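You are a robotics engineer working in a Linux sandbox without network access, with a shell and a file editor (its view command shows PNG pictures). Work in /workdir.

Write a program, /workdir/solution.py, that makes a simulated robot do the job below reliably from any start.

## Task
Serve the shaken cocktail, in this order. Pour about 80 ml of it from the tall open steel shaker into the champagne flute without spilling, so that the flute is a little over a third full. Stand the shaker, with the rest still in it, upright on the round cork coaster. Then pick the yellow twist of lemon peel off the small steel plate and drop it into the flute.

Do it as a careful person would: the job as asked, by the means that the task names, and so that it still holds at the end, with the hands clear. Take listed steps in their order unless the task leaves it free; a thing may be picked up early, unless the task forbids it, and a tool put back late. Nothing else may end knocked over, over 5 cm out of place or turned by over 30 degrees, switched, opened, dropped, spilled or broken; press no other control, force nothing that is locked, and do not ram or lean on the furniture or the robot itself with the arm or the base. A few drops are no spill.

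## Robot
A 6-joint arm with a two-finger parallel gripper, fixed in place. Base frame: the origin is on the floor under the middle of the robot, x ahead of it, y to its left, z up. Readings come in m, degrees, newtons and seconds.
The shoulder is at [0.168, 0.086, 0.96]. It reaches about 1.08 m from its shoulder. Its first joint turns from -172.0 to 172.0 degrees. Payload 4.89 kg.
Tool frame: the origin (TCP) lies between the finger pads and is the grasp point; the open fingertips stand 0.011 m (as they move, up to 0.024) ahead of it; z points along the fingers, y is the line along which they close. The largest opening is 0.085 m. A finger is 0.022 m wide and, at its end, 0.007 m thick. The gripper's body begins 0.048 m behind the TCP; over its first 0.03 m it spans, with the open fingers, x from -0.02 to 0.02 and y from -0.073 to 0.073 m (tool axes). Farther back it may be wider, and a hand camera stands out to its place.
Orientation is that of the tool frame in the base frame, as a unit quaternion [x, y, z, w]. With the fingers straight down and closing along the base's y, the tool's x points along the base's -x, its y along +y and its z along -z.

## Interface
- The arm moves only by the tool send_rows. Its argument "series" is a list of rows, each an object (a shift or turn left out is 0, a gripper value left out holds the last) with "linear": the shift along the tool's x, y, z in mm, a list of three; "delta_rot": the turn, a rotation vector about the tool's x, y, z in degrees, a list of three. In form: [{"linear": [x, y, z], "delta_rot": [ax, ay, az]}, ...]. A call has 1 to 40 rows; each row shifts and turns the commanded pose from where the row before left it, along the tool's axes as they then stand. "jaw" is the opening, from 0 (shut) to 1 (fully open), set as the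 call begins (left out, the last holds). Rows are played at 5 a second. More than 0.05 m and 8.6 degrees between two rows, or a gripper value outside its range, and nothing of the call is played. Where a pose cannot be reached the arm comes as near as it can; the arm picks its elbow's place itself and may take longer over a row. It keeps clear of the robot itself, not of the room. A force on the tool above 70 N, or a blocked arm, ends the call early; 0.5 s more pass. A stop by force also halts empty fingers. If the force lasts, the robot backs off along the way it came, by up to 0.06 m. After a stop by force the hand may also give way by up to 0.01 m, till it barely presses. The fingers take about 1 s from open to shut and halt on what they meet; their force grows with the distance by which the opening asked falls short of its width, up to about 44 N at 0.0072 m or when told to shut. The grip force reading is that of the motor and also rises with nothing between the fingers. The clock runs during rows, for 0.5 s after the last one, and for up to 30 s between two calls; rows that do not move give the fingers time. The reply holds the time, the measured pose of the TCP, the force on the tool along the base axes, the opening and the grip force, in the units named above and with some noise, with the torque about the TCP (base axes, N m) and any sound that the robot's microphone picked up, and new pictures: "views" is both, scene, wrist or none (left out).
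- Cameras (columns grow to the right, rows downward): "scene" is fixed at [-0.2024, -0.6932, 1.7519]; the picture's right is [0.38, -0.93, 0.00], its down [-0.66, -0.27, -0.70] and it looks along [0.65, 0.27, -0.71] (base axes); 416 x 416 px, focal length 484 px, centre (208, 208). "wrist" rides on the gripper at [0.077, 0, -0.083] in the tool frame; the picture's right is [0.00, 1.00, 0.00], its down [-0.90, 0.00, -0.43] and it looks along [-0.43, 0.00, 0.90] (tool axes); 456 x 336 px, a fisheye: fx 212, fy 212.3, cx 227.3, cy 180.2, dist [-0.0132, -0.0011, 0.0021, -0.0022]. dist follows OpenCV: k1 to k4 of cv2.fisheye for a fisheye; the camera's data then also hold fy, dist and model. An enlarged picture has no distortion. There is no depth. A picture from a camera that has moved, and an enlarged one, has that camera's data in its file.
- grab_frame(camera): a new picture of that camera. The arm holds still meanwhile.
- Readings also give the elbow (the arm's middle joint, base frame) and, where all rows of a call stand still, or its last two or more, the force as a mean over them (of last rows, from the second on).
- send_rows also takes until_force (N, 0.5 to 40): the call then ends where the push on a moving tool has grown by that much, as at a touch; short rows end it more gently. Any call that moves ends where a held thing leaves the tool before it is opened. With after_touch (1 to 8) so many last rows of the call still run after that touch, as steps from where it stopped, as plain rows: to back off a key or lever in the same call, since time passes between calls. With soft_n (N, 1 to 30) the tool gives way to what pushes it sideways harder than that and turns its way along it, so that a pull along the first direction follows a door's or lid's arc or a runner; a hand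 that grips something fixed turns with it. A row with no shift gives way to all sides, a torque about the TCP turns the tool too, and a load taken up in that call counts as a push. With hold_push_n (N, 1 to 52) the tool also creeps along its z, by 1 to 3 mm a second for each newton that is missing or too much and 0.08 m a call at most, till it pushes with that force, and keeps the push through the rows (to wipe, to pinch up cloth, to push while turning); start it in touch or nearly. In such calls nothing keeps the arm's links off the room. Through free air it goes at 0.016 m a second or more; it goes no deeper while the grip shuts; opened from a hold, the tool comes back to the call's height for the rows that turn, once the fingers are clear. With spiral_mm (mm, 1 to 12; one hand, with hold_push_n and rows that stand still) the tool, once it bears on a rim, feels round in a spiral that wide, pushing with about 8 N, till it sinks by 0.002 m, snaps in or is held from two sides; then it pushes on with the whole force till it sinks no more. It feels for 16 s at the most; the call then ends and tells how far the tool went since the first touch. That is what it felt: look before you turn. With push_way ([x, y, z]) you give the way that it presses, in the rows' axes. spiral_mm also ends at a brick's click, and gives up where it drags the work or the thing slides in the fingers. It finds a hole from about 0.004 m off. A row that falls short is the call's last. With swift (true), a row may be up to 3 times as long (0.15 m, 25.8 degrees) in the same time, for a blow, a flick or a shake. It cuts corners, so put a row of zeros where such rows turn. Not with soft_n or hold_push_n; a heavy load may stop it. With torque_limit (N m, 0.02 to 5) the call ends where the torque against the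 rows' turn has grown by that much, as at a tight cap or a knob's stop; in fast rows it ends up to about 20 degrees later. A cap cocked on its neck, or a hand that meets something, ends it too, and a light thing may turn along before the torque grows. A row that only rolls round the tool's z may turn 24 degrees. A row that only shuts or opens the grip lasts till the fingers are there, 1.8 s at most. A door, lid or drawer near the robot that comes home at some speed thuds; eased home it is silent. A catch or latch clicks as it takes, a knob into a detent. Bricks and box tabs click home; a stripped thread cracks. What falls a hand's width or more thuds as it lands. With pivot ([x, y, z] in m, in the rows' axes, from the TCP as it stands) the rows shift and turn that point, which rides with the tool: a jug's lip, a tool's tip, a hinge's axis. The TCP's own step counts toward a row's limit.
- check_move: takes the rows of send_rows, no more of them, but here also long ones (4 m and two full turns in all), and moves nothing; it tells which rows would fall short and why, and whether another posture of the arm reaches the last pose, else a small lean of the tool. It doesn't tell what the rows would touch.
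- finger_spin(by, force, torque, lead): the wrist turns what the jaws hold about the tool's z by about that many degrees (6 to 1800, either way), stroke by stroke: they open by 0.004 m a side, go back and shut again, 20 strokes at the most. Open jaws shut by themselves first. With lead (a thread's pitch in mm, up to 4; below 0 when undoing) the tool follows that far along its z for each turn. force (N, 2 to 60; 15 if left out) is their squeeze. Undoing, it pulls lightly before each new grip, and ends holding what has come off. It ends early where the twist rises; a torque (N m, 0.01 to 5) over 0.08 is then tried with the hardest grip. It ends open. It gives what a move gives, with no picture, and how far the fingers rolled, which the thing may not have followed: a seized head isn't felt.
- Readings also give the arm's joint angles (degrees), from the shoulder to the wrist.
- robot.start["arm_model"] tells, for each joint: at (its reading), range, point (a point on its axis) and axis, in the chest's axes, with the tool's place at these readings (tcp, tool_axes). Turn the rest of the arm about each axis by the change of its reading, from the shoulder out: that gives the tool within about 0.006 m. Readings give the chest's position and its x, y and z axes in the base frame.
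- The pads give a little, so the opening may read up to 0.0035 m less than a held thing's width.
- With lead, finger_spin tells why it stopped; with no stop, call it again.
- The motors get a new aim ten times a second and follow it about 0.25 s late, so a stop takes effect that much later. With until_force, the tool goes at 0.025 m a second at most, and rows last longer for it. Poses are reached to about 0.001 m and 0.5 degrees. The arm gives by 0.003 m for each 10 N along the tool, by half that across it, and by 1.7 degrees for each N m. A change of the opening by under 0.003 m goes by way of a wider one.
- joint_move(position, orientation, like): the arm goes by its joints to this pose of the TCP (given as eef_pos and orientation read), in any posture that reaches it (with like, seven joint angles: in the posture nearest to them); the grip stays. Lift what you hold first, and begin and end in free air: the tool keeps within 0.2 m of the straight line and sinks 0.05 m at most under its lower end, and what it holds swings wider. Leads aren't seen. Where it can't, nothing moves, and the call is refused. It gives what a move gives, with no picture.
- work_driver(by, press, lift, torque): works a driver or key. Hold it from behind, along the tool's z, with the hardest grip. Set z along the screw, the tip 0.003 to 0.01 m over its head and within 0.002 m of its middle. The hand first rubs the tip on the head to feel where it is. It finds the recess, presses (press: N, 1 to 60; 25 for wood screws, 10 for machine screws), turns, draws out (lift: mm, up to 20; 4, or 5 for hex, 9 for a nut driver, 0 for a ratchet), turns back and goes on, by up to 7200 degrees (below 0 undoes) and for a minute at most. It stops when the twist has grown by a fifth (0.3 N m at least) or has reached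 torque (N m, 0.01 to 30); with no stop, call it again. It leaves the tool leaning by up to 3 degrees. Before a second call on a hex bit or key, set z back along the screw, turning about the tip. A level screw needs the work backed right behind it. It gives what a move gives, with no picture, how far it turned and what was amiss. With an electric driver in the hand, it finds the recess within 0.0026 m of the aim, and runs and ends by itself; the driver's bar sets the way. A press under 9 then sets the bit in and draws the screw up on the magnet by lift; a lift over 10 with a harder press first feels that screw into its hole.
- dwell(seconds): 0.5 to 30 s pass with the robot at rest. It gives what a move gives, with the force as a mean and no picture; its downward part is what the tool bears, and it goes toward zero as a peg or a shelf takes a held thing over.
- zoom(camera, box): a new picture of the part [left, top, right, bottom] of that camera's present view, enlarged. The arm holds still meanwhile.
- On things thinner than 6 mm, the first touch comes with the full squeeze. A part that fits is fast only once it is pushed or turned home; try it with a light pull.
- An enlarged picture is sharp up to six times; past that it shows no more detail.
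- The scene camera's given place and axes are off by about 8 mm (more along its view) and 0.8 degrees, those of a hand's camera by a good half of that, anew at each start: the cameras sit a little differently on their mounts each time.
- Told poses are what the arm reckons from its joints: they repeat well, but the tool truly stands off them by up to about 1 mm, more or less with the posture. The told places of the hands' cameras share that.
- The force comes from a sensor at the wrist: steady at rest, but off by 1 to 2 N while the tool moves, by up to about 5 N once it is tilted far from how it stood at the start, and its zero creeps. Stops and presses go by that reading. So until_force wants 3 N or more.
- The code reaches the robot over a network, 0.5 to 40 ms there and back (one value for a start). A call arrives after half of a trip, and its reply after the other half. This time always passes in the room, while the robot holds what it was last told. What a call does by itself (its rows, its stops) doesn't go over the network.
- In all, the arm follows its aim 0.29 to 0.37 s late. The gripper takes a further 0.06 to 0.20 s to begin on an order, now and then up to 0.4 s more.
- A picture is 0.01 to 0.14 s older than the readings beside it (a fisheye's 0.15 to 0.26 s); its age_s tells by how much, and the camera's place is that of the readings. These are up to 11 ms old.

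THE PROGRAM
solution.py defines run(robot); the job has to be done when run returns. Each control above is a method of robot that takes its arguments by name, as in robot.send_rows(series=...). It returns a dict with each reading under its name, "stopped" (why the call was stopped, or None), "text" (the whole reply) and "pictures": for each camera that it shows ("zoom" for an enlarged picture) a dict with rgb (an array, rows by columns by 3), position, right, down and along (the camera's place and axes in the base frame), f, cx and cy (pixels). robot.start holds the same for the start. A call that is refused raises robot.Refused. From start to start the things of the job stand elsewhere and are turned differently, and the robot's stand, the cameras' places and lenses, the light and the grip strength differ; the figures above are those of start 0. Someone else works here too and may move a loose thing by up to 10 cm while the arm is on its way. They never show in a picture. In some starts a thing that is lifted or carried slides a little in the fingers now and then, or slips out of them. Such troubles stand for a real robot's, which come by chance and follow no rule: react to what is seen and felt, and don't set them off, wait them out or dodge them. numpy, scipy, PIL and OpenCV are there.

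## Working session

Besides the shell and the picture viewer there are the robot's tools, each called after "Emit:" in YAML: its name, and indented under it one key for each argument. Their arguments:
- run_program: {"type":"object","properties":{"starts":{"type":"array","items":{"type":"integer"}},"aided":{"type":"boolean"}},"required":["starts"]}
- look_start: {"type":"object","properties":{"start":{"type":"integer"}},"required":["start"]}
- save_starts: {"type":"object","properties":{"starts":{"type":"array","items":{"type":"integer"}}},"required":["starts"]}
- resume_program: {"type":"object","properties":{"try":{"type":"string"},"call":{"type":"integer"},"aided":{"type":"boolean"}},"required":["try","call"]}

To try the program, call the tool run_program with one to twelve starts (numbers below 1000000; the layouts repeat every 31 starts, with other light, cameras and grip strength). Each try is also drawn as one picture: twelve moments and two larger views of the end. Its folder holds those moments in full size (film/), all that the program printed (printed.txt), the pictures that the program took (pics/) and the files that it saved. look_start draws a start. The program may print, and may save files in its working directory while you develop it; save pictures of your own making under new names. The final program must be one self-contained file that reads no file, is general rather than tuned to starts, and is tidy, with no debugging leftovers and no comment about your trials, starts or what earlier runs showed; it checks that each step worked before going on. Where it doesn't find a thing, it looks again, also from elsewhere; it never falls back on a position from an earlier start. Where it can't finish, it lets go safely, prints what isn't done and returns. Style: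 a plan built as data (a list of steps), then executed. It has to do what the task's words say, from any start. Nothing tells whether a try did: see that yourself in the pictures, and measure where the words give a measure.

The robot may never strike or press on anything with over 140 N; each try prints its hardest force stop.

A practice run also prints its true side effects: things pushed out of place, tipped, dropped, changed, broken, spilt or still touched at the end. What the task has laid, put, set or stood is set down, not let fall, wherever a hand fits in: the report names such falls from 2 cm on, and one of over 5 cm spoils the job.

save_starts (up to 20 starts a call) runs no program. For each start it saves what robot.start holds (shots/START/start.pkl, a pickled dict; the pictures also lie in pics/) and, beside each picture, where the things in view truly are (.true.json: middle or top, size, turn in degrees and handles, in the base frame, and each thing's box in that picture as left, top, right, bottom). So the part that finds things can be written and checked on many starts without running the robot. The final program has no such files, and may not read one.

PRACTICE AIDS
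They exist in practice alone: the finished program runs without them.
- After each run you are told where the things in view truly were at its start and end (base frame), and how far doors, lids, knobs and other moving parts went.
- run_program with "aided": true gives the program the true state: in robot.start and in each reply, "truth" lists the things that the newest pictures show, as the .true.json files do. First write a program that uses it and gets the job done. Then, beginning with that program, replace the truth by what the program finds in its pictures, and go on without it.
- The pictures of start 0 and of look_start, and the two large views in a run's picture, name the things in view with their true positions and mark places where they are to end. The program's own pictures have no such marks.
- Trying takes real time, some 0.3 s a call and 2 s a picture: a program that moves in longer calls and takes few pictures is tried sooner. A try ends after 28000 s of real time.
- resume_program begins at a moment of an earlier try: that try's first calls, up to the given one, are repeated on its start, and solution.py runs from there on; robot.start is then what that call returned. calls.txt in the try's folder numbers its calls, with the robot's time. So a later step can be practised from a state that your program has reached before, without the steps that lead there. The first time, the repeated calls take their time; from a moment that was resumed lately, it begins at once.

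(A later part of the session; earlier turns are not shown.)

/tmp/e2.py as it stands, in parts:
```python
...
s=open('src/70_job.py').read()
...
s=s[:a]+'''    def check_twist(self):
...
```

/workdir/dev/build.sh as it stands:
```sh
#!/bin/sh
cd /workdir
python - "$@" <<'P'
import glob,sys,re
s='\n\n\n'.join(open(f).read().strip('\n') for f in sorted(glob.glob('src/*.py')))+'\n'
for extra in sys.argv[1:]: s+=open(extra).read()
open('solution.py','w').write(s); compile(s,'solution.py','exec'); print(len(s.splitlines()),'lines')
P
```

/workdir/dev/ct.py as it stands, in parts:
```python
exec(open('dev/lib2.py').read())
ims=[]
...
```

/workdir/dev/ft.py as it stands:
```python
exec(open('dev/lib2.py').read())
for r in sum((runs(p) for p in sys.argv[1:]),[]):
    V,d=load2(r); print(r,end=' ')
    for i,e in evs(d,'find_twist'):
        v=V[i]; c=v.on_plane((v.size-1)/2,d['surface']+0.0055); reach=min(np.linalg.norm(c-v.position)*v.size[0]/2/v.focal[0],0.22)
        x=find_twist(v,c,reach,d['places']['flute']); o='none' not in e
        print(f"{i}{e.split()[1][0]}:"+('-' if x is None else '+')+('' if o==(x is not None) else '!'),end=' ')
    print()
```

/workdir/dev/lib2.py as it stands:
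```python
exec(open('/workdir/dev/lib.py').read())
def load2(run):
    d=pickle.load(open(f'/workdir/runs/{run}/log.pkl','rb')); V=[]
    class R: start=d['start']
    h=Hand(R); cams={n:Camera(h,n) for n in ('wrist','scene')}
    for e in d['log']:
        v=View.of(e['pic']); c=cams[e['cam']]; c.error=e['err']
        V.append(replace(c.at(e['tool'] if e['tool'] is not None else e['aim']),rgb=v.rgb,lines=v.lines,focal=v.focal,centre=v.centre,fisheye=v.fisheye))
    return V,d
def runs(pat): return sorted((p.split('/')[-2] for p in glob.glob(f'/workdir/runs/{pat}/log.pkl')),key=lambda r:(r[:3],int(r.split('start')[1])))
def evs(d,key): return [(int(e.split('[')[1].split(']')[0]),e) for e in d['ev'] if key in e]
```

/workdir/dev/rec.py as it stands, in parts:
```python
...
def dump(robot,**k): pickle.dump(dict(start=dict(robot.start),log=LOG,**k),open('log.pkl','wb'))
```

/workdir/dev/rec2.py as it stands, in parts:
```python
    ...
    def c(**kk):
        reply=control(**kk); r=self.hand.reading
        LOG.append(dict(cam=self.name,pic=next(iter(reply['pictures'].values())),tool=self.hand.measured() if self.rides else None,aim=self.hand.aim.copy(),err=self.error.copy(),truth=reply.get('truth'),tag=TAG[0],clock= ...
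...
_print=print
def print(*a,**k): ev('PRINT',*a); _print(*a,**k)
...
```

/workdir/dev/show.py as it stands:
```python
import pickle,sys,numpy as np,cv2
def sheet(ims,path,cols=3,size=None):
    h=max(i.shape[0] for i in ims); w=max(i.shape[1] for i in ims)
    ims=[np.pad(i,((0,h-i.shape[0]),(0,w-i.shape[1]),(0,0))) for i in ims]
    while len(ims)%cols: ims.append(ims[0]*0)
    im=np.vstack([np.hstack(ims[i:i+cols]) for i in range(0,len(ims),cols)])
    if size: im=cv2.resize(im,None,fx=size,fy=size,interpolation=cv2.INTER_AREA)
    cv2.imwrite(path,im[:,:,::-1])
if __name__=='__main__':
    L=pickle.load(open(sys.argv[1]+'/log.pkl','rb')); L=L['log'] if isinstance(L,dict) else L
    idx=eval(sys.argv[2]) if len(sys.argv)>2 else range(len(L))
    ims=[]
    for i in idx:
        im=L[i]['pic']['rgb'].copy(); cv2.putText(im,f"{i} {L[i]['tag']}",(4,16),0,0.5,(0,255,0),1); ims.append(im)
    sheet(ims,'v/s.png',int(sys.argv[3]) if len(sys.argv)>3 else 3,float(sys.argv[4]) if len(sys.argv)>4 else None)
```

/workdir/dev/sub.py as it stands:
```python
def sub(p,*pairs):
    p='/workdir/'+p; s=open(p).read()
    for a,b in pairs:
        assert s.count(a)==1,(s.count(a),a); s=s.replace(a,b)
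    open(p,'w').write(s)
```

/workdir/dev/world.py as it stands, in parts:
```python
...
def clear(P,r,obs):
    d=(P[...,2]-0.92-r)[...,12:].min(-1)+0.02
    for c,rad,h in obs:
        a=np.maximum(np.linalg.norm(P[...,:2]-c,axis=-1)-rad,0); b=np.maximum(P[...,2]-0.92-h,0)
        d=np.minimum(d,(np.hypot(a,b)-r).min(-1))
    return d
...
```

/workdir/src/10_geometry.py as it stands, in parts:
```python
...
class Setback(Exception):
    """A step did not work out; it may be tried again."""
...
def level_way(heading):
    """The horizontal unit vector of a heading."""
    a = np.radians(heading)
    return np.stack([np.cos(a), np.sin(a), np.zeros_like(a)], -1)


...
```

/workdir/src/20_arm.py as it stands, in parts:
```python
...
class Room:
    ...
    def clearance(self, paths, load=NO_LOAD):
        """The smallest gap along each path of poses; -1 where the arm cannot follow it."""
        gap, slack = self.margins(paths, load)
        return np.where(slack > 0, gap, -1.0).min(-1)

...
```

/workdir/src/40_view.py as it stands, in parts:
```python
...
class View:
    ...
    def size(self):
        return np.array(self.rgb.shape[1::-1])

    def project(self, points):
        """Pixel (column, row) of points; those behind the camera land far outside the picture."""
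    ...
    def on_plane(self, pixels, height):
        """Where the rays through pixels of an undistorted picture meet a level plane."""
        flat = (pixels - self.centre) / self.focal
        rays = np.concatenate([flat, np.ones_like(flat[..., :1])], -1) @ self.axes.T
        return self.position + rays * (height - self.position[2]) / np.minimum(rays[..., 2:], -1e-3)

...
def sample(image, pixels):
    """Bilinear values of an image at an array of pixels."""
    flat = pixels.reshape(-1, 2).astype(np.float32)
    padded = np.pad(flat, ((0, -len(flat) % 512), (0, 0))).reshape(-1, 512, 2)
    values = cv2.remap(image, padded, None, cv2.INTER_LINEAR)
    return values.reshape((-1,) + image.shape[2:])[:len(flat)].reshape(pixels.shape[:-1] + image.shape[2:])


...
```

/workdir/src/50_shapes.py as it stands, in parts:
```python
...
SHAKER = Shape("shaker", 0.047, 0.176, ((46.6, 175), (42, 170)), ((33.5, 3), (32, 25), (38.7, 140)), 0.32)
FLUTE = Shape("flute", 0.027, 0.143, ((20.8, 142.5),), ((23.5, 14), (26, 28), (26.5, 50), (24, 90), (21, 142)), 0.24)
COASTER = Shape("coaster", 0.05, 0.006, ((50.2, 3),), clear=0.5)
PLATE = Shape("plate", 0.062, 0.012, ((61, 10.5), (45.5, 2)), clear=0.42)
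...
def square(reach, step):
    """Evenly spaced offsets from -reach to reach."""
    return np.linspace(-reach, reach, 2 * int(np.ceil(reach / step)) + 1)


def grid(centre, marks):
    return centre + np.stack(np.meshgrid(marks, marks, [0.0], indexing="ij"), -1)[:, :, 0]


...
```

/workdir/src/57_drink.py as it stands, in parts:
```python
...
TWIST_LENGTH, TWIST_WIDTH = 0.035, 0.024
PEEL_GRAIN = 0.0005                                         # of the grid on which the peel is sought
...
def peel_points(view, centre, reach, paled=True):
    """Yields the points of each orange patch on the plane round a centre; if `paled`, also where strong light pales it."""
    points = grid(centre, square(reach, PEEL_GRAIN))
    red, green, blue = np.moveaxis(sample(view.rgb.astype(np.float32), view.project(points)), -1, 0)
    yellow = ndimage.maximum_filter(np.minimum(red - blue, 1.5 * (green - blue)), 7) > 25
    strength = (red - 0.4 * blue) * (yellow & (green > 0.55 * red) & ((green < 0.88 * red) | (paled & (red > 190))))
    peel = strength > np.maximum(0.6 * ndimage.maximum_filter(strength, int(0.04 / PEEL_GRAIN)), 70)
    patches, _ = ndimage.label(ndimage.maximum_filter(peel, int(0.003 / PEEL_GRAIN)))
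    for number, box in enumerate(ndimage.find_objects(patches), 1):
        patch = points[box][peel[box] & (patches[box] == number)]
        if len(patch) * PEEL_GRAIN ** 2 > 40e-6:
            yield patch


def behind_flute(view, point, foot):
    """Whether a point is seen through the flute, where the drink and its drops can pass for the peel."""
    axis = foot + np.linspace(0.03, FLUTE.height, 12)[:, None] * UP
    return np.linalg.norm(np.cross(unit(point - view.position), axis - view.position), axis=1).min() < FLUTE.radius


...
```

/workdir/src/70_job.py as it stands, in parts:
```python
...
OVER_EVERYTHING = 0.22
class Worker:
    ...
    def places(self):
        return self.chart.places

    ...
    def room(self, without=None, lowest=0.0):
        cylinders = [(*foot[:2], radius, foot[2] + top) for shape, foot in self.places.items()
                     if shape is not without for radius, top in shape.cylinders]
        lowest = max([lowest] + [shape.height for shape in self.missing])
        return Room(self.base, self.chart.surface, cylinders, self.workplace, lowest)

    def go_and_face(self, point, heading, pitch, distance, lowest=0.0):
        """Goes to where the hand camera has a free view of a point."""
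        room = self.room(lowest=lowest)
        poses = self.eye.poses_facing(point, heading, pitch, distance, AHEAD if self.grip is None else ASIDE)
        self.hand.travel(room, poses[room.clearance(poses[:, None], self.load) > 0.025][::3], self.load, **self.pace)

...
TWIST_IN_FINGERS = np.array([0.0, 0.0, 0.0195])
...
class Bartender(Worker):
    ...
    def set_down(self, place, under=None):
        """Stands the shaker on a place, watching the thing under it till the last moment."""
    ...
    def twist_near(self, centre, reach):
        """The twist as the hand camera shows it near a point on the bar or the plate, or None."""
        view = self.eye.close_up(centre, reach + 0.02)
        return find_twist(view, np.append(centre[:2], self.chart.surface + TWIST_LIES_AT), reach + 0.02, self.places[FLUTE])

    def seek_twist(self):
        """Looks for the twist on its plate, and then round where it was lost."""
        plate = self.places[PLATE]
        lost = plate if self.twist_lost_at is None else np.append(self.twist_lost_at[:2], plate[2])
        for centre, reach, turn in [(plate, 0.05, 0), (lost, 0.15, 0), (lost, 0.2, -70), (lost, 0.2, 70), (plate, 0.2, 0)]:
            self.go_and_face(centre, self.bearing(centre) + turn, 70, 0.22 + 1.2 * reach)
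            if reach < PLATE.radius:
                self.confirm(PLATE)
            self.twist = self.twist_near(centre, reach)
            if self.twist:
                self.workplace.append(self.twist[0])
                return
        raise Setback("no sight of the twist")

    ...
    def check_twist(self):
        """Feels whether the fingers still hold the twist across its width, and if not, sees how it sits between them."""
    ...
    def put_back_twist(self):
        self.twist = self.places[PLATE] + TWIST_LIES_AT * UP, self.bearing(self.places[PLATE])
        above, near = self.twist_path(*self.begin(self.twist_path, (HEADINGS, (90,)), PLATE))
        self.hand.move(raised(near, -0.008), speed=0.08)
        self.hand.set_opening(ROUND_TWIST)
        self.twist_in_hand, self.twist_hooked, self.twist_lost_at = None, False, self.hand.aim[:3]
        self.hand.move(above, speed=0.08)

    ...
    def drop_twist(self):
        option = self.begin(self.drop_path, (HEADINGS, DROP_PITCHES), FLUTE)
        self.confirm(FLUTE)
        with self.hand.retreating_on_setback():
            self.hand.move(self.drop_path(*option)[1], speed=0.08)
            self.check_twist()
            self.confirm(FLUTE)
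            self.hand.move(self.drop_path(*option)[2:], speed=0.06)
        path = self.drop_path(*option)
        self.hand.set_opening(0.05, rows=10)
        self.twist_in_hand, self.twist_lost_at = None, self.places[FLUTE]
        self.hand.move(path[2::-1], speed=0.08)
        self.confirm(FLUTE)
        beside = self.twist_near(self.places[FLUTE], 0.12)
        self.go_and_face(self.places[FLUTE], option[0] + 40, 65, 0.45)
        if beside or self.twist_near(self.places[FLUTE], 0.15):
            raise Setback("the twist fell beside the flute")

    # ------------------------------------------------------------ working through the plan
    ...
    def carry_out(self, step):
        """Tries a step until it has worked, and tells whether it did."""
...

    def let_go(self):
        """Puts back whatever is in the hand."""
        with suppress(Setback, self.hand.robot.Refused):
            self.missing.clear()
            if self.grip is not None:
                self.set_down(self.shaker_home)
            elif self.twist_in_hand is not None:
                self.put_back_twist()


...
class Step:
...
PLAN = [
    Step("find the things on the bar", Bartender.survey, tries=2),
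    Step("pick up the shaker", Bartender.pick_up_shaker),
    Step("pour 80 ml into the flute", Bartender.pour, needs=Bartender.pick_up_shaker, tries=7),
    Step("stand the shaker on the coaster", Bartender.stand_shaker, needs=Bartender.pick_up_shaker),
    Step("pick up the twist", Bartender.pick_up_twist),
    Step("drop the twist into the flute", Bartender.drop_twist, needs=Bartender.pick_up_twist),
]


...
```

View /workdir/runs/030_start150/film.png

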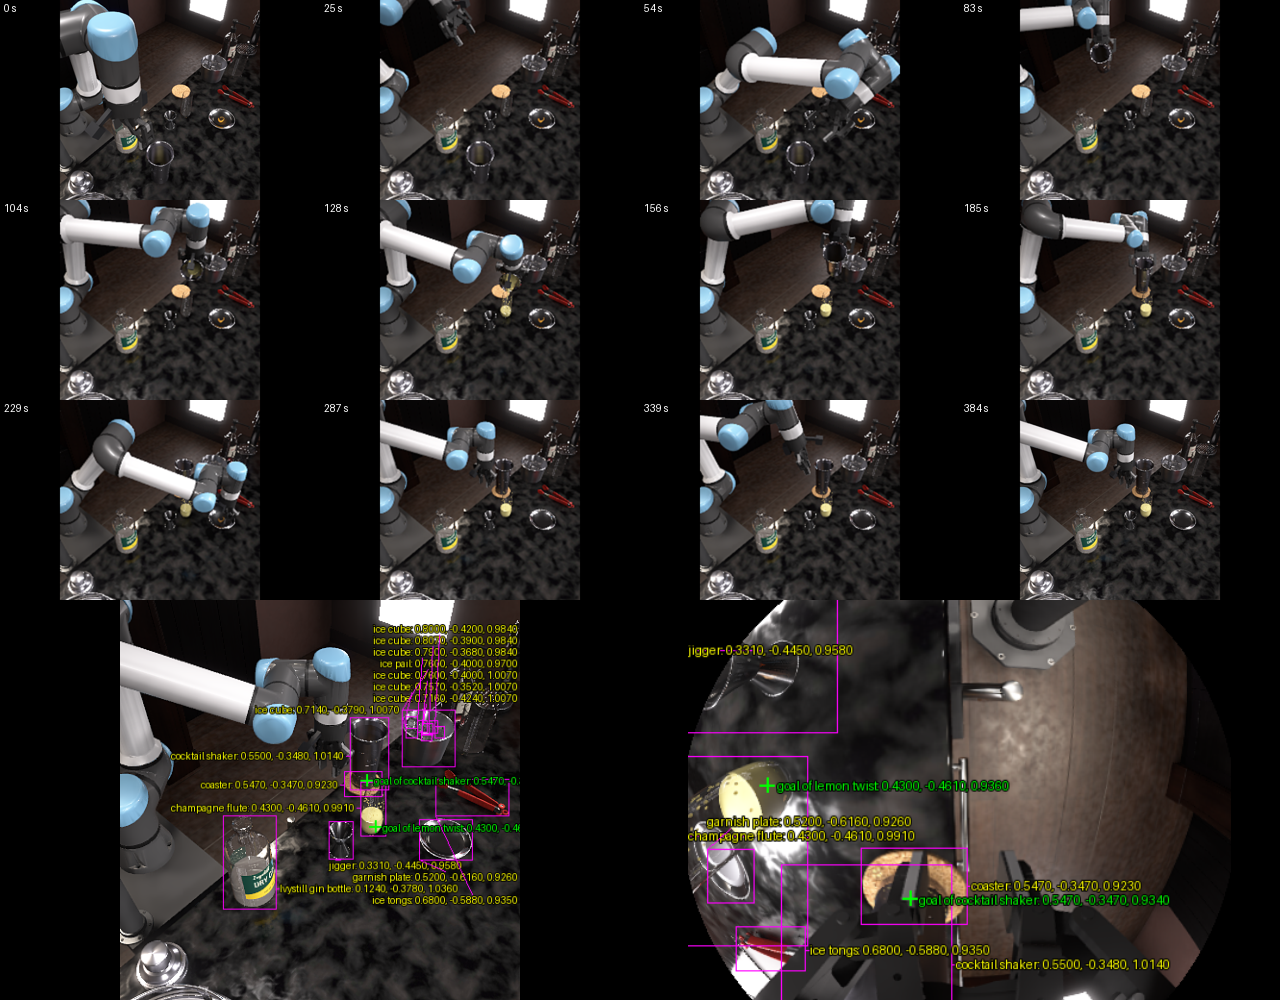

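```bash
cd /workdir; python dev/show.py runs/030_start150 "[47,48,49,52,53,56]" 3 1.0
```

```text
(no output)
```

View /workdir/v/s.png

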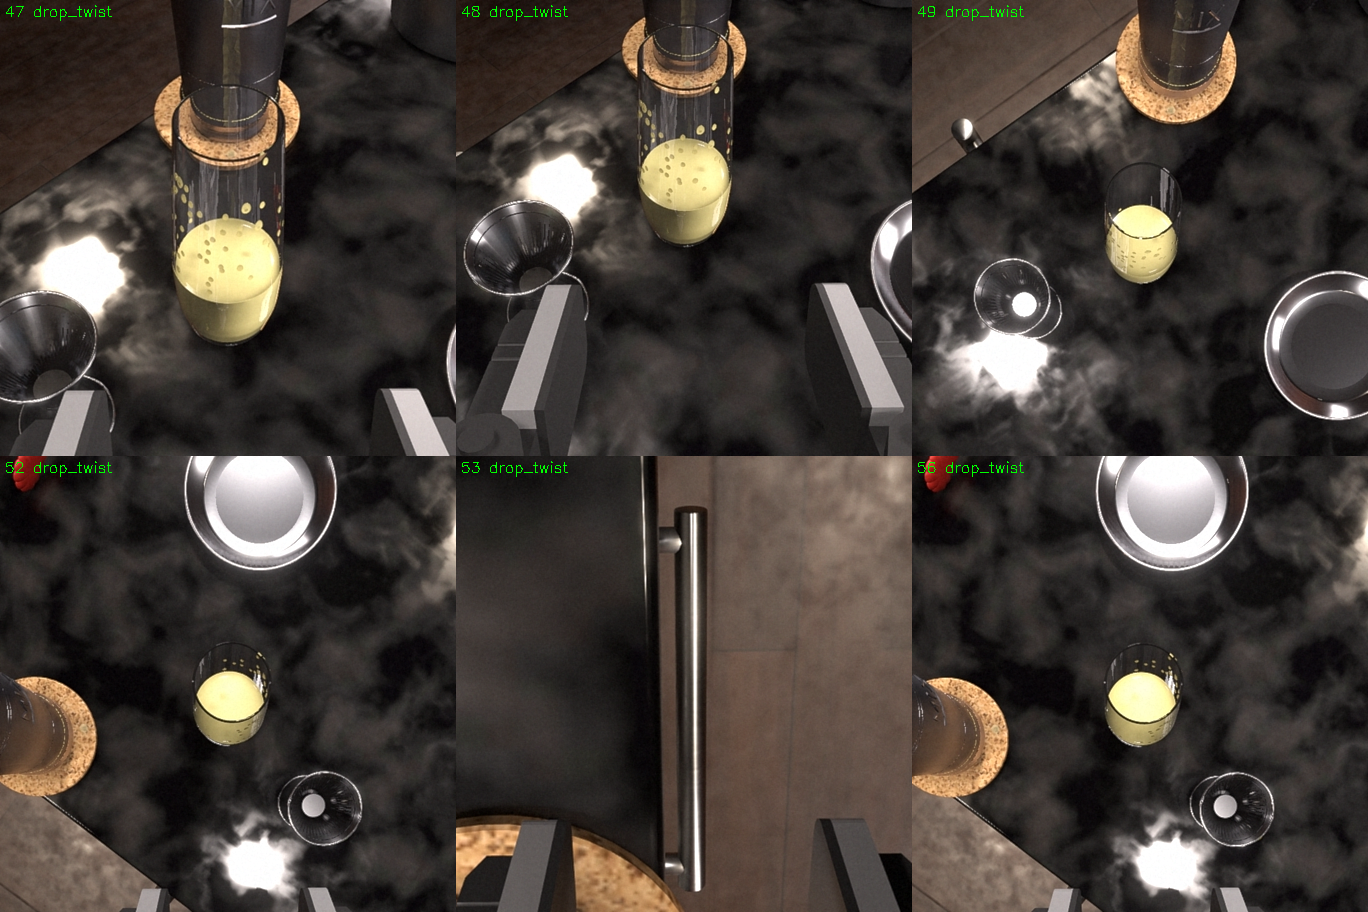

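```bash
cd /workdir; cat > dev/ft2.py <<'E'
exec(open('dev/lib2.py').read())
rows=[]; ims=[]
for r in sum((runs(p) for p in sys.argv[1:]),[]):
    V,d=load2(r)
    for i,e in evs(d,'find_twist'):
        v=V[i]; c=v.on_plane((v.size-1)/2,d['surface']+0.0055); reach=min(np.linalg.norm(c-v.position)*v.size[0]/2/v.focal[0],0.22)
        for patch in peel_points(v,c,reach):
            hull = cv2.moments(cv2.convexHull((1000 * patch[:, :2]).astype(np.float32))); area = max(hull["m00"], 1.0)
            spreads, ways = np.linalg.eigh(np.array([[hull["mu20"], hull["mu11"]], [hull["mu11"], hull["mu02"]]]) / area)
            width, length = 0.004 * np.sqrt(np.abs(spreads)); middle = np.array([hull["m10"] / area / 1000, hull["m01"] / area / 1000, c[2]])
            x, y, _ = (patch - middle).T
            fill=len(patch) * 0.25/area; sec=len(np.unique(np.arctan2(y, x) // np.radians(15)))
            if not (fill<0.9 and sec>=16 and abs(length - TWIST_LENGTH) < 0.012 and abs(width - TWIST_WIDTH) < 0.012): continue
            ok=fill<0.78 and sec>=19 and abs(length - TWIST_LENGTH) < 0.008 and abs(width - TWIST_WIDTH) < 0.008
            if behind_flute(v,middle,d['places']['flute']): continue
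            rgb=sample(v.rgb.astype(np.float32),v.project(patch)); rb=rgb[:,0]-rgb[:,2]
            crop=sample(v.rgb,v.project(grid(middle,square(0.03,0.0008))))
            rows.append(dict(run=r,i=i,ok=ok,fill=fill,sec=sec,l=length,w=width,rb=np.percentile(rb,[50,90,97]),red=np.percentile(rgb[:,0],[50,90]),sat=np.percentile(rb/rgb[:,0],[50,90]),crop=crop,dist=np.linalg.norm(middle-v.position),plate=np.linalg.norm((middle-d['places']['plate'])[:2])))
pickle.dump(rows,open('v/cands.pkl','wb'))
rows.sort(key=lambda q:q['rb'][1])
for k,q in enumerate(rows[:75]): print(k,q['run'][:3],q['run'][-3:],q['i'],int(q['ok']),'%.2f'%q['fill'],q['sec'],'%.0f %.0f'%(q['l']*1e3,q['w']*1e3),q['rb'].round(),q['red'].round(),q['sat'].round(2),'%.2f %.2f'%(q['dist'],q['plate']))
ims=[]
for k,q in enumerate(rows):
    im=q['crop'].copy(); cv2.putText(im,str(k),(1,10),0,0.35,(0,255,0) if q['ok'] else (255,0,0)); ims.append(im)
sheet(ims,'v/s.png',18); print(len(rows))
E
OMP_NUM_THREADS=1 python dev/ft2.py '019_*' '020_*' '029_*' '030_*'
```

```text
0 029 138 46 0 0.80 23 32 18 [29. 31. 31.] [220. 247.] [0.14 0.14] 0.41 0.31
1 030 154 47 0 0.58 16 40 17 [31. 32. 33.] [228. 243.] [0.14 0.16] 0.52 0.28
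2 030 154 47 0 0.53 22 43 16 [30. 32. 33.] [227. 244.] [0.13 0.15] 0.53 0.32
3 030 153 45 0 0.39 18 42 29 [32. 36. 38.] [239. 255.] [0.15 0.17] 0.53 0.33
4 030 150 48 0 0.36 16 46 25 [31. 37. 39.] [244. 255.] [0.13 0.17] 0.40 0.28
5 030 150 64 1 0.51 24 30 18 [36. 38. 38.] [151. 167.] [0.23 0.25] 0.41 0.32
6 030 150 52 0 0.59 24 25 13 [35. 38. 39.] [151. 166.] [0.23 0.25] 0.41 0.32
7 030 150 60 0 0.64 24 24 18 [36. 39. 39.] [155. 172.] [0.23 0.25] 0.41 0.33
8 019 127 53 0 0.46 17 43 23 [35. 39. 39.] [237. 255.] [0.15 0.18] 0.50 0.39
9 030 153 44 0 0.72 24 41 14 [33. 39. 41.] [235. 255.] [0.16 0.17] 0.38 0.22
10 030 153 45 0 0.61 24 26 16 [35. 39. 41.] [243. 255.] [0.15 0.17] 0.53 0.37
11 030 150 49 1 0.73 24 29 19 [35. 39. 40.] [215. 249.] [0.17 0.17] 0.49 0.29
12 030 150 56 1 0.62 24 34 21 [37. 40. 41.] [158. 184.] [0.24 0.25] 0.41 0.32
13 030 150 60 1 0.70 24 39 21 [38. 41. 42.] [159. 192.] [0.24 0.25] 0.41 0.32
14 029 147 47 0 0.81 24 33 13 [40. 43. 45.] [214. 248.] [0.19 0.2 ] 0.52 0.29
15 020 135 62 0 0.52 18 24 15 [30. 46. 56.] [239. 255.] [0.13 0.2 ] 0.45 0.02
16 020 135 56 0 0.46 17 24 16 [30. 48. 56.] [224. 254.] [0.13 0.21] 0.45 0.02
17 020 135 50 0 0.48 18 24 15 [32. 50. 60.] [222. 255.] [0.15 0.22] 0.45 0.02
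18 020 135 58 0 0.61 17 26 15 [23. 54. 61.] [252. 255.] [0.1  0.25] 0.45 0.03
19 020 135 51 0 0.71 17 26 13 [25. 54. 62.] [251. 255.] [0.1  0.26] 0.45 0.03
20 020 135 64 1 0.45 22 37 25 [27. 55. 64.] [243. 255.] [0.12 0.25] 0.45 0.02
21 020 135 57 0 0.74 17 26 13 [25. 58. 68.] [252. 255.] [0.1  0.27] 0.45 0.03
22 020 132 52 1 0.40 22 35 24 [28. 60. 75.] [233. 250.] [0.13 0.28] 0.47 0.16
23 020 135 46 0 0.49 17 24 16 [37. 60. 72.] [234. 255.] [0.17 0.26] 0.45 0.02
24 020 135 45 0 0.54 18 24 16 [28. 63. 73.] [244. 255.] [0.12 0.28] 0.45 0.02
25 020 137 67 1 0.42 22 35 23 [39. 64. 71.] [217. 238.] [0.17 0.38] 0.48 0.15
26 020 135 49 0 0.72 17 26 13 [23. 65. 76.] [254. 255.] [0.1  0.32] 0.39 0.03
27 020 135 43 0 0.74 19 26 12 [22. 66. 76.] [255. 255.] [0.09 0.32] 0.39 0.03
28 020 132 58 0 0.37 17 25 17 [32. 67. 74.] [219. 233.] [0.15 0.34] 0.47 0.15
29 020 135 61 0 0.71 17 25 12 [24. 68. 76.] [253. 255.] [0.1  0.32] 0.39 0.03
30 020 132 57 1 0.41 21 35 23 [36. 70. 74.] [227. 246.] [0.16 0.37] 0.45 0.16
31 020 135 55 1 0.44 22 37 25 [29. 70. 81.] [246. 255.] [0.13 0.33] 0.39 0.02
32 020 132 64 0 0.46 18 24 16 [32. 71. 80.] [229. 250.] [0.14 0.34] 0.47 0.15
33 020 137 61 1 0.51 22 36 24 [38. 71. 77.] [233. 255.] [0.17 0.37] 0.48 0.15
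34 020 132 51 1 0.41 21 35 23 [38. 71. 77.] [236. 255.] [0.16 0.35] 0.45 0.16
35 020 132 46 0 0.43 17 27 17 [34. 71. 81.] [234. 255.] [0.15 0.33] 0.47 0.16
36 020 132 63 1 0.45 21 35 24 [31. 72. 77.] [238. 255.] [0.14 0.35] 0.45 0.16
37 020 137 77 1 0.48 22 35 24 [41. 72. 85.] [228. 255.] [0.18 0.39] 0.48 0.15
38 020 137 79 1 0.49 22 36 24 [42. 73. 82.] [232. 255.] [0.18 0.39] 0.48 0.15
39 020 135 49 0 0.50 18 25 16 [32. 73. 85.] [245. 255.] [0.14 0.34] 0.39 0.02
40 020 132 45 1 0.44 21 35 24 [35. 73. 78.] [235. 255.] [0.15 0.36] 0.45 0.16
41 020 137 65 1 0.45 22 35 23 [46. 73. 86.] [224. 253.] [0.2  0.41] 0.48 0.15
42 020 137 73 1 0.52 22 36 24 [36. 74. 81.] [237. 255.] [0.16 0.38] 0.48 0.15
43 020 137 66 1 0.48 22 36 24 [39. 74. 95.] [239. 255.] [0.17 0.36] 0.47 0.15
44 020 135 43 0 0.51 18 24 16 [33. 74. 86.] [249. 255.] [0.14 0.34] 0.39 0.02
45 020 137 71 1 0.51 22 36 24 [40. 75. 87.] [232. 255.] [0.18 0.4 ] 0.48 0.15
46 020 137 72 1 0.47 22 36 24 [39. 75. 92.] [234. 255.] [0.17 0.36] 0.47 0.15
47 020 137 59 1 0.50 22 36 24 [37. 76. 89.] [237. 255.] [0.16 0.39] 0.48 0.15
48 020 135 61 0 0.48 17 25 16 [34. 76. 87.] [237. 255.] [0.15 0.36] 0.39 0.02
49 020 132 59 1 0.45 21 34 24 [39. 77. 83.] [237. 255.] [0.17 0.4 ] 0.48 0.16
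50 020 137 60 1 0.42 21 36 23 [43. 77. 89.] [224. 252.] [0.19 0.38] 0.47 0.15
51 020 132 47 1 0.46 22 34 24 [38. 78. 83.] [237. 255.] [0.16 0.4 ] 0.48 0.16
52 020 132 65 1 0.47 21 34 24 [39. 79. 85.] [233. 255.] [0.17 0.42] 0.48 0.16
53 020 132 53 1 0.46 22 34 24 [40. 80. 85.] [236. 255.] [0.17 0.42] 0.48 0.16
54 020 132 50 1 0.38 21 35 23 [38. 81. 87.] [222. 236.] [0.17 0.45] 0.40 0.16
55 020 137 64 1 0.47 21 35 23 [ 44.  87. 100.] [228. 250.] [0.2  0.47] 0.43 0.15
56 020 132 44 1 0.43 21 36 23 [36. 87. 96.] [242. 255.] [0.15 0.44] 0.41 0.16
57 020 132 56 1 0.43 21 35 23 [35. 88. 97.] [246. 255.] [0.16 0.43] 0.41 0.16
58 020 132 62 1 0.44 22 36 23 [37. 88. 97.] [244. 255.] [0.16 0.44] 0.41 0.16
59 020 137 78 0 0.44 18 27 16 [49. 89. 96.] [215. 253.] [0.23 0.44] 0.47 0.14
60 020 137 76 1 0.49 22 36 24 [ 39.  90. 106.] [239. 255.] [0.17 0.46] 0.43 0.15
61 020 137 70 1 0.48 22 35 24 [ 45.  91. 104.] [233. 255.] [0.19 0.47] 0.43 0.15
62 020 137 58 1 0.51 22 36 24 [ 38.  91. 105.] [245. 255.] [0.17 0.45] 0.43 0.15
63 020 128 94 0 0.56 18 25 15 [ 69.  94. 100.] [238. 255.] [0.3  0.47] 0.46 0.23
64 020 128 100 1 0.47 23 29 22 [ 71.  98. 106.] [232. 255.] [0.31 0.46] 0.46 0.23
65 020 128 82 0 0.56 18 25 16 [ 66.  99. 110.] [243. 255.] [0.28 0.48] 0.46 0.23
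66 020 135 54 1 0.44 21 36 25 [ 45. 100. 109.] [255. 255.] [0.18 0.48] 0.27 0.02
67 020 135 48 1 0.44 21 36 24 [ 51. 100. 107.] [254. 255.] [0.21 0.48] 0.27 0.02
68 020 135 42 1 0.44 21 36 24 [ 49. 100. 108.] [254. 255.] [0.2  0.48] 0.27 0.02
69 020 128 88 1 0.48 23 29 24 [ 73. 101. 109.] [235. 255.] [0.32 0.46] 0.46 0.23
70 029 139 47 1 0.48 22 35 26 [ 44. 101. 122.] [254. 255.] [0.18 0.49] 0.42 0.19
71 020 135 60 1 0.44 21 36 25 [ 47. 101. 109.] [254. 255.] [0.19 0.48] 0.27 0.02
72 029 139 48 1 0.49 22 37 25 [ 76. 127. 136.] [254. 255.] [0.3  0.57] 0.18 0.19
73 029 146 40 1 0.40 22 36 23 [127. 145. 150.] [166. 194.] [0.78 0.83] 0.18 0.00
74 020 130 48 1 0.39 21 35 23 [126. 146. 151.] [168. 192.] [0.77 0.82] 0.28 0.00
171
```

View /workdir/v/s.png

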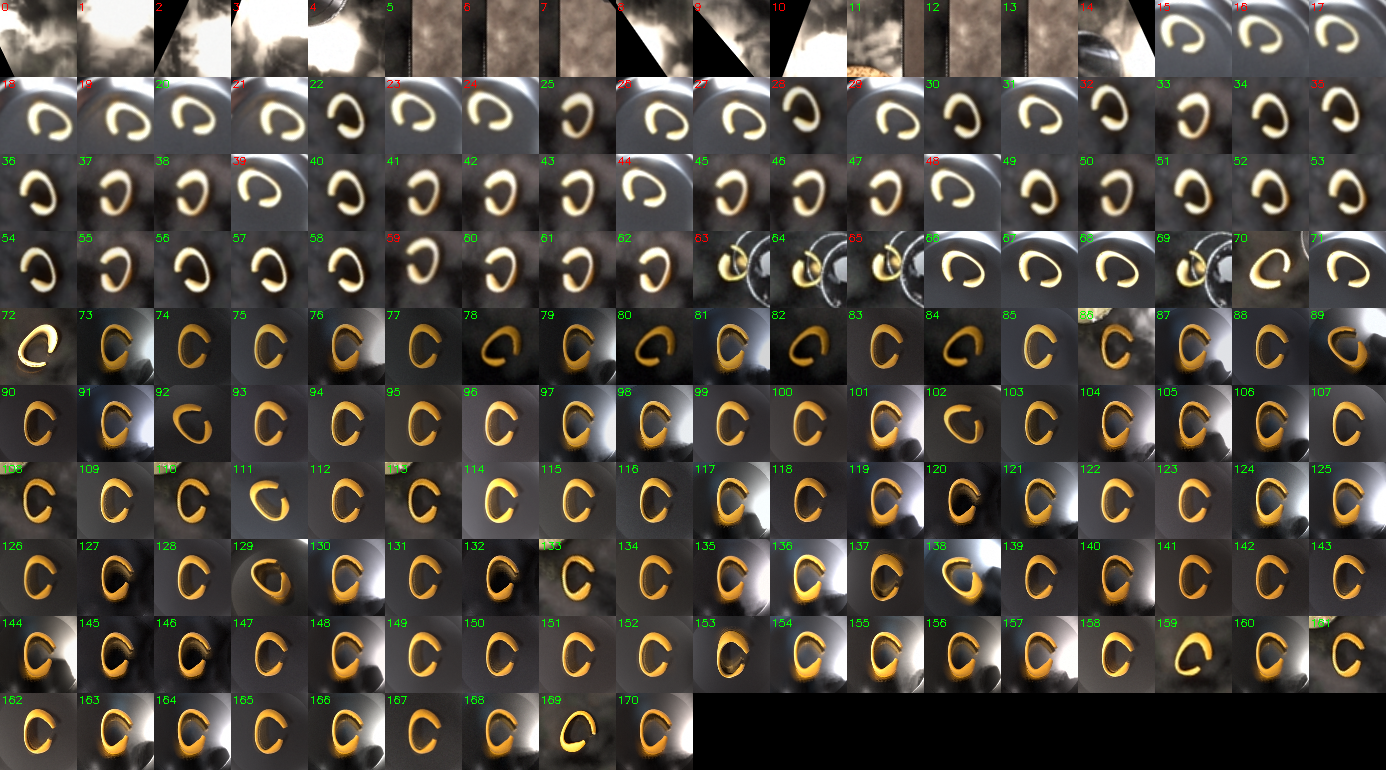

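```bash
cd /workdir; cat > /tmp/e3.py <<'E'
exec(open('dev/sub.py').read())
sub('src/57_drink.py',
('''        patch = points[box][peel[box] & (patches[box] == number)]
        if len(patch) * PEEL_GRAIN ** 2 > 40e-6:
            yield patch
''','''        patch = peel[box] & (patches[box] == number)
        if patch.sum() * PEEL_GRAIN ** 2 > 40e-6 and np.percentile((red[box] - blue[box])[patch], 97) > 55:
            yield points[box][patch]
'''))
sub('src/70_job.py',
('''    def seek_twist(self):
''','''    def twist_round(self, centre, reach):
        """The same for a wide reach: what shows from afar is looked at again from close by."""
        twist = self.twist_near(centre, reach)
        if twist and reach > PLATE.radius:
            self.go_and_face(twist[0], self.hand.aim[3], 70, 0.28)
            return self.twist_near(twist[0], 0.03)
        return twist

    def seek_twist(self):
'''),
('self.twist = self.twist_near(centre, reach)','self.twist = self.twist_round(centre, reach)'),
('''        beside = self.twist_near(self.places[FLUTE], 0.12)
        self.go_and_face(self.places[FLUTE], option[0] + 40, 65, 0.45)
        if beside or self.twist_near(self.places[FLUTE], 0.15):
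            raise Setback("the twist fell beside the flute")
''','''        if not self.twist_round(self.places[FLUTE], 0.12):
            self.go_and_face(self.places[FLUTE], option[0] + 40, 65, 0.45)
            if not self.twist_round(self.places[FLUTE], 0.15):
                return
        raise Setback("the twist fell beside the flute")
'''),
('''    def let_go(self):
        """Puts back whatever is in the hand."""
        with suppress(Setback, self.hand.robot.Refused):
            self.missing.clear()
            if self.grip is not None:
                self.set_down(self.shaker_home)
            elif self.twist_in_hand is not None:
                self.put_back_twist()
''','''    def stand_clear(self):
        if self.workplace and self.room().clearance([self.hand.aim], self.load) < 0.05:
            self.go_and_face(self.workplace[0], self.hand.aim[3], 65, 0.55, lowest=OVER_EVERYTHING)

    def let_go(self):
        """Puts back whatever is in the hand, and takes the hand clear."""
        with suppress(Setback, self.hand.robot.Refused):
            self.missing.clear()
            if self.grip is not None:
                self.set_down(self.shaker_home)
            elif self.twist_in_hand is not None:
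                self.put_back_twist()
        with suppress(Setback, self.hand.robot.Refused):
            self.stand_clear()
'''),
('''needs=Bartender.pick_up_twist),
]''','''needs=Bartender.pick_up_twist),
    Step("take the hand clear", Bartender.stand_clear, tries=2),
]'''))
E
python /tmp/e3.py; OMP_NUM_THREADS=1 python dev/ft.py '030_*' '029_start139'; grep -E " pour " runs/030_start156/ev.txt | cut -c1-200; cat dev/lev.py
```

```text
030_start139 51p:+ 52p:+ 56d:- 57d:- 
030_start150 43p:+ 44p:+ 48d:- 49d:-! 51d:- 52d:-! 53d:- 55d:- 56d:-! 57d:- 59d:- 60d:-! 61d:- 63d:- 64d:-! 65d:- 
030_start151 43p:+ 44p:+ 48d:- 49d:- 
030_start152 39p:+ 40p:+ 45d:- 46d:- 
030_start153 39p:+ 40p:+ 44d:- 45d:- 
030_start154 41p:+ 42p:+ 46d:- 47d:- 
030_start155 43p:+ 44p:+ 48d:- 49d:- 
030_start156 45p:+ 46p:+ 50d:- 51d:- 
030_start157 41p:+ 42p:+ 46d:- 47d:- 
030_start158 43p:+ 44p:+ 48d:- 49d:- 
030_start159 39p:+ 40p:+ 44d:- 45d:- 
030_start160 41p:+ 42p:+ 46d:- 47d:- 
029_start139 39p:+ 40p:+ 46d:- 47d:+ 48d:+ 54d:-! 56d:- 57d:+ 58d:+ 64d:- 65d:- 
81.3 pour [20] seen_in [36.3, 0.0, -13.1] 31.25 d 7.6 0.5855 h 137 pitch 67.5887 open 0.0773 [-0.1, -1.0, -3.5]
81.3 pour [21] fit flute [0.2949, -0.5609, 0.9201] [0.0, -0.7] 0.5284
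91.2 pour [21] begin flute [45.0, 0.0] 0.0574
96.8 pour [22] seen_in [38.9, 0.3, -12.6] 33.25 d 10.8 0.5388 h 135 pitch 97.7078 open 0.0769 [-0.1, 0.0, -4.0]
101.2 pour [23] find_mouth [0.1, 1.0, 2.1] 0.6099
101.2 pour [23] drink_in_flute 0.0 [0.3, 0.3, -4.3] [-315.0, 101.25, 0.0]
108.8 pour [24] seen_in [38.9, 0.3, -12.6] 33.5 d 11.0 0.5533 h 135 pitch 105.0906 open 0.0769 [0.4, -0.4, -4.4]
116.5 pour [25] seen_in [41.3, 0.3, -13.9] 36.75 d 13.6 0.5314 h 133 pitch 109.7334 open 0.0764 [0.0, -0.6, -3.9]
116.5 pour [26] find_mouth [0.0, 0.2, 0.7] 0.3502
116.5 pour [26] drink_in_flute 0.0 [0.0, -0.6, -3.9] [-315.0, 109.75, 0.0]
123.4 pour [27] seen_in [40.6, 0.3, -13.9] 38.0 d 14.1 0.5476 h 134 pitch 112.4867 open 0.0764 [-0.1, -0.3, -4.1]
123.4 pour [28] find_mouth [0.0, 0.1, 0.7] 0.4094
123.4 pour [28] drink_in_flute 0.0 [-0.1, -0.3, -4.1] [-315.0, 112.75, 0.0]
130.7 pour [29] seen_in [40.7, 0.3, -13.9] 38.0 d 14.1 0.5369 h 134 pitch 115.5813 open 0.0764 [-0.6, -0.2, -3.7]
130.7 pour [30] find_mouth [0.1, -0.2, 0.9] 0.4832
130.7 pour [30] drink_in_flute 23.7491 [-0.6, -0.2, -3.7] [-315.0, 115.75, 0.0]
138.8 pour [31] seen_in [42.6, 0.3, -14.9] 39.25 d 15.4 0.5014 h 132 pitch 118.6048 open 0.0764 [-0.3, -0.3, -3.3]
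138.8 pour [32] find_mouth [-0.1, -0.0, 1.0] 0.4144
138.8 pour [32] drink_in_flute 25.1909 [-0.3, -0.3, -3.3] [-315.0, 118.75, 0.0]
146.4 pour [33] seen_in [43.4, 0.6, -16.1] 43.25 d 18.0 0.5231 h 132 pitch 121.627 open 0.076 [-0.1, 0.0, -4.2]
146.4 pour [34] find_mouth [-0.3, 0.0, -0.5] 0.3582
146.4 pour [34] drink_in_flute 31.0022 [-0.1, 0.0, -4.2] [-315.0, 121.75, 0.0]
154.3 pour [35] seen_in [43.3, 0.3, -16.1] 43.25 d 17.9 0.5186 h 132 pitch 125.1803 open 0.076 [-0.1, -0.2, -3.0]
154.3 pour [36] find_mouth [0.2, 0.3, 0.8] 0.4264
154.3 pour [36] drink_in_flute 82.8837 [-0.1, -0.2, -3.0] [-315.0, 125.25, 0.0]
161.8 pour [36] weight [-0.1, -0.6, 0.8] 82.8837
"""final level from the side (scene camera, and the hand camera on the way to the drop)"""
exec(open('/workdir/dev/lib2.py').read())
for run in runs(sys.argv[1]):
    V,d=load2(run); f=d['places']['flute']; out=[]
    for i,e in evs(d,'fit flute'):
        if 'drop' in e: out.append('%d'%drink_in_flute(V[i],fit([V[i]],FLUTE,f,0.005)[0]))
    dr=evs(d,'drink_in'); F=[eval(e[e.index('[',e.index('drink_in')):].split(']')[0]+']')[2] for _,e in dr]
    print(run,'own',dr[-1][1].split()[4][:4] if dr else None,'scene %d'%drink_in_flute(V[-1],f),'drop views',*out,'Fz',F)
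```

```bash
cd /workdir; cat dev/mkres.py dev/b2.py; awk '$2>295 && $2<312' runs/029_start139/calls.txt | cut -c1-150
```

```text
# usage: mkres.py RUN body.py  -> dev/_res.py : a Bartender with that run's calibration, then body(b)
import sys,pickle,numpy as np,re
d=pickle.load(open(f'/workdir/runs/{sys.argv[1]}/log.pkl','rb'))
err={e['cam']:e['err'].tolist() for e in d['log']}
P={k:v.tolist() for k,v in d['places'].items()}
first=[e for e in d['ev'] if 'fit shaker' in e]
home=eval(re.search(r'fit shaker (\[.*?\])',first[0]).group(1)) if first else None
open('/workdir/dev/_res.py','w').write(f'''
def thing(robot,name):
    for cam in ('wrist','scene'):
        for t in robot.grab_frame(camera=cam)['truth']:
            if name in t['name']: return t
class Proxy:
    def __init__(s,r,start): s.r=r; s.start=start
    def __getattr__(s,k): return getattr(s.r,k)
HOME=np.array({home})
def _run(robot):
    st=dict(robot.send_rows(series=[{{}}]*4,views='both')); st['chest position']={d['start']['chest position']!r}; st['arm_model']={{'point':[{list(d['start']['arm_model']['point'][0])!r}]}}
    b=Bartender(Proxy(robot,st)); _H[0]=b.hand; _H.append(b); b.eye.error=np.array({err['wrist']}); b.scene.error=np.array({err['scene']}); b.chart.surface={float(d['surface'])}
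    b.chart.places={{globals()[k.upper()]:np.array(v) for k,v in {P!r}.items()}}; b.workplace=list(b.places.values())+[HOME]
    body(b,robot)
'''+open(sys.argv[2]).read())
def body(b,robot):
    h=b.hand; keep=list(TWIST_GRASPS)
    def inhand():
        t=thing(robot,'twist'); m=h.measured()
        return ((np.array(t['centre'])-m[:3])@axes_of(m)*1e3).round().astype(int).tolist(),t['tilt'],h.reading['opening']
    for g in [None,((0,180),(80,)),((0,180),(100,)),((0,180),(70,)),((0,180),(60,)),((25,205),(90,)),((-25,155),(90,)),((-25,155),(70,)),((25,205),(70,))]:
        TWIST_GRASPS[:]=keep if g is None else [g]; out=[g]
        try:
            b.take_stock(); b.pick_up_twist(); out+=[h.aim[3:5].round(),inhand(),(b.twist_in_hand*1e3).round()]; top=h.aim
            h.move(*[shifted(top,s) for s in ([0,-0.02,0],[0.02,0,0.05],[0,-0.01,0],[0.01,0,0.05])*2],top); h.wait(); out.append(inhand())
            b.let_go(); b.twist_in_hand=None
        except Setback as e: out.append(str(e)[:50])
        print(*out)
    TWIST_GRASPS[:]=keep
    for s in PLAN[-2:]: print(b.carry_out(s))
150 298.9 s send_rows
151 300.5 s send_rows
152 303.4 s send_rows
153 305.8 s send_rows
154 307.2 s dwell
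155 307.2 s zoom
156 307.8 s check_move
```

```bash
cd /workdir; cat > dev/b3.py <<'E'
def body(b,robot):
    b.places[PLATE]=np.array([0.4705,-0.7133,b.chart.surface]); b.twist_in_hand=TWIST_IN_FINGERS
    try: b.check_twist()
    except Setback as e: print('check:',e)
    for s in PLAN[-2:]: print(b.carry_out(s))
E
python dev/mkres.py 029_start139 dev/b3.py; dev/build.sh dev/rec2.py dev/_res.py
```

```text
1476 lines
```

Emit:
resume_program:
  try: "029_start139"
  call: 153

```text
start 139: the program ran to its end; ended at 389 s after 47 calls; force stops 0; side effects: none; picture: runs/031_start139/film.png
truly, at the start (base frame, m): cocktail shaker middle [0.199, -0.525, 1.008], turned 0.0 degrees; champagne flute middle [0.23, -0.659, 0.991], turned -158.0 degrees; coaster middle [0.488, -0.563, 0.923], turned 20.0 degrees; lemon twist middle [0.468, -0.709, 0.927], turned 0.0 degrees
truly, at the end (base frame, m): cocktail shaker middle [0.489, -0.563, 1.014], turned 41.0 degrees; champagne flute middle [0.23, -0.659, 0.991], turned -158.0 degrees; coaster middle [0.488, -0.563, 0.923], turned 20.0 degrees; ice cube middle [0.666, -0.524, 1.007], turned -151.0 degrees; ice cube middle [0.664, -0.479, 1.007], turned 154.0 degrees; ice cube middle [0.663, -0.495, 0.983], turned -179.0 degrees; ice cube middle [0.71, -0.5, 1.007], turned 30.0 degrees; ice cube middle [0.707, -0.452, 1.007], turned 92.0 degrees; ice cube middle [0.695, -0.542, 0.983], turned -75.0 degrees; ice cube middle [0.684, -0.461, 0.983], turned 121.0 degrees; ice cube middle [0.71, -0.5, 0.984], turned 0.0 degrees; jigger middle [0.281, -0.545, 0.958], turned 0.0 degrees; ice cube middle [0.712, -0.455, 0.983], turned 49.0 degrees; ice cube middle [0.727, -0.54,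 0.969], turned -65.0 degrees
check: the twist hangs round a finger
True
True
```

```bash
cd /workdir; cut -c1-200 runs/031_start139/ev.txt; python dev/show.py runs/031_start139 "range(10)" 5 0.6
```

```text
308.7  [0] PRINT check: the twist hangs round a finger
314.1 drop_twist [0] begin plate [90.0, 90.0] 0.0426
329.6 drop_twist [1] fit plate [0.472, -0.7136, 0.92] [1.5, -0.3] 0.7963
329.6 drop_twist [2] find_twist [0.4743, -0.6979, 0.9255] -135.2314
341.4 drop_twist [2] begin plate [0.0, 90.0] 0.0387
342.8 drop_twist [3] find_twist [0.4714, -0.6994, 0.9255] 48.0901
349.2 drop_twist [3] play stopped in row 17: the force on the tool changed by as much as was asked; the commanded pose now lies on the row's line, as far along as the tool got
349.2 drop_twist [3] touch_down -0.0695 [0.4722, -0.6996, 0.9455]
357.2 drop_twist [3] check_twist [0.0, 0.0, 0.0195] 0.0241
362.6 drop_twist [3] begin flute [-125.0, 30.0] 0.037
364.0 drop_twist [4] fit flute [0.2298, -0.6598, 0.92] [-0.4, -1.4] 0.5987
367.9 drop_twist [4] check_twist [0.0, 0.0, 0.0195] 0.023
367.9 drop_twist [5] fit flute [0.2294, -0.6606, 0.92] [-0.4, -0.7] 0.4711
379.2 drop_twist [6] fit flute [0.2297, -0.6599, 0.92] [0.3, 0.7] 0.6396
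379.2 drop_twist [7] find_twist none
383.8 drop_twist [8] find_twist none
383.8 drop_twist [8] PRINT True
388.5 stand_clear [8] PRINT True
```

View /workdir/v/s.png

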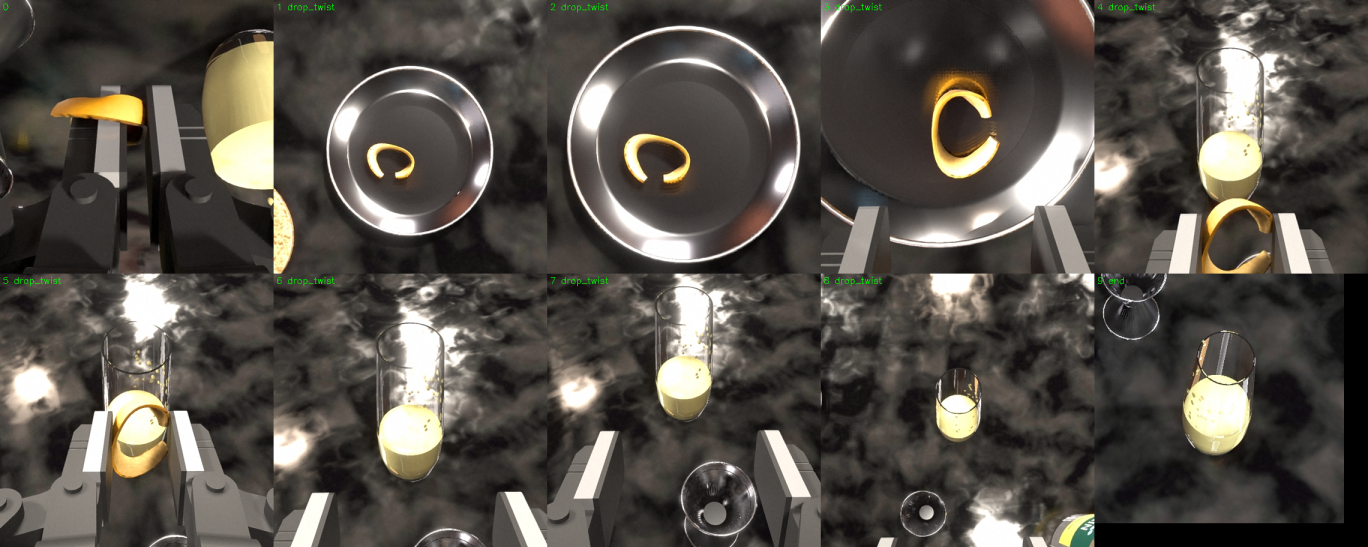

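```bash
cd /workdir; cat > dev/shove.py <<'E'

# ---- development: pretend that things were moved, by falsifying the remembered places
_co3=Bartender.carry_out
_R=[None]
def _co4(self,step):
    if _R[0] is None: _R[0]=np.random.default_rng(int(self.hand.robot.start['pictures']['scene']['rgb'].sum())%100000)
    sh={'pick_up_shaker':SHAKER,'pour':FLUTE,'stand_shaker':COASTER,'pick_up_twist':PLATE,'drop_twist':FLUTE}.get(step.action.__name__)
    if sh:
        for _ in range(200):
            p=self.places[sh]+_R[0].uniform(0.02,0.1)*level_way(_R[0].uniform(0,360))
            if all(np.linalg.norm((p-q)[:2])>sh.radius+o.radius+0.03 for o,q in self.places.items() if o is not sh): break
        _print('SHOVE',sh.name,((p-self.places[sh])*1e3).round()[:2]); self.places[sh]=p
    return _co3(self,step)
Bartender.carry_out=_co4
E
dev/build.sh dev/rec2.py dev/shove.py
```

```text
1471 lines
```

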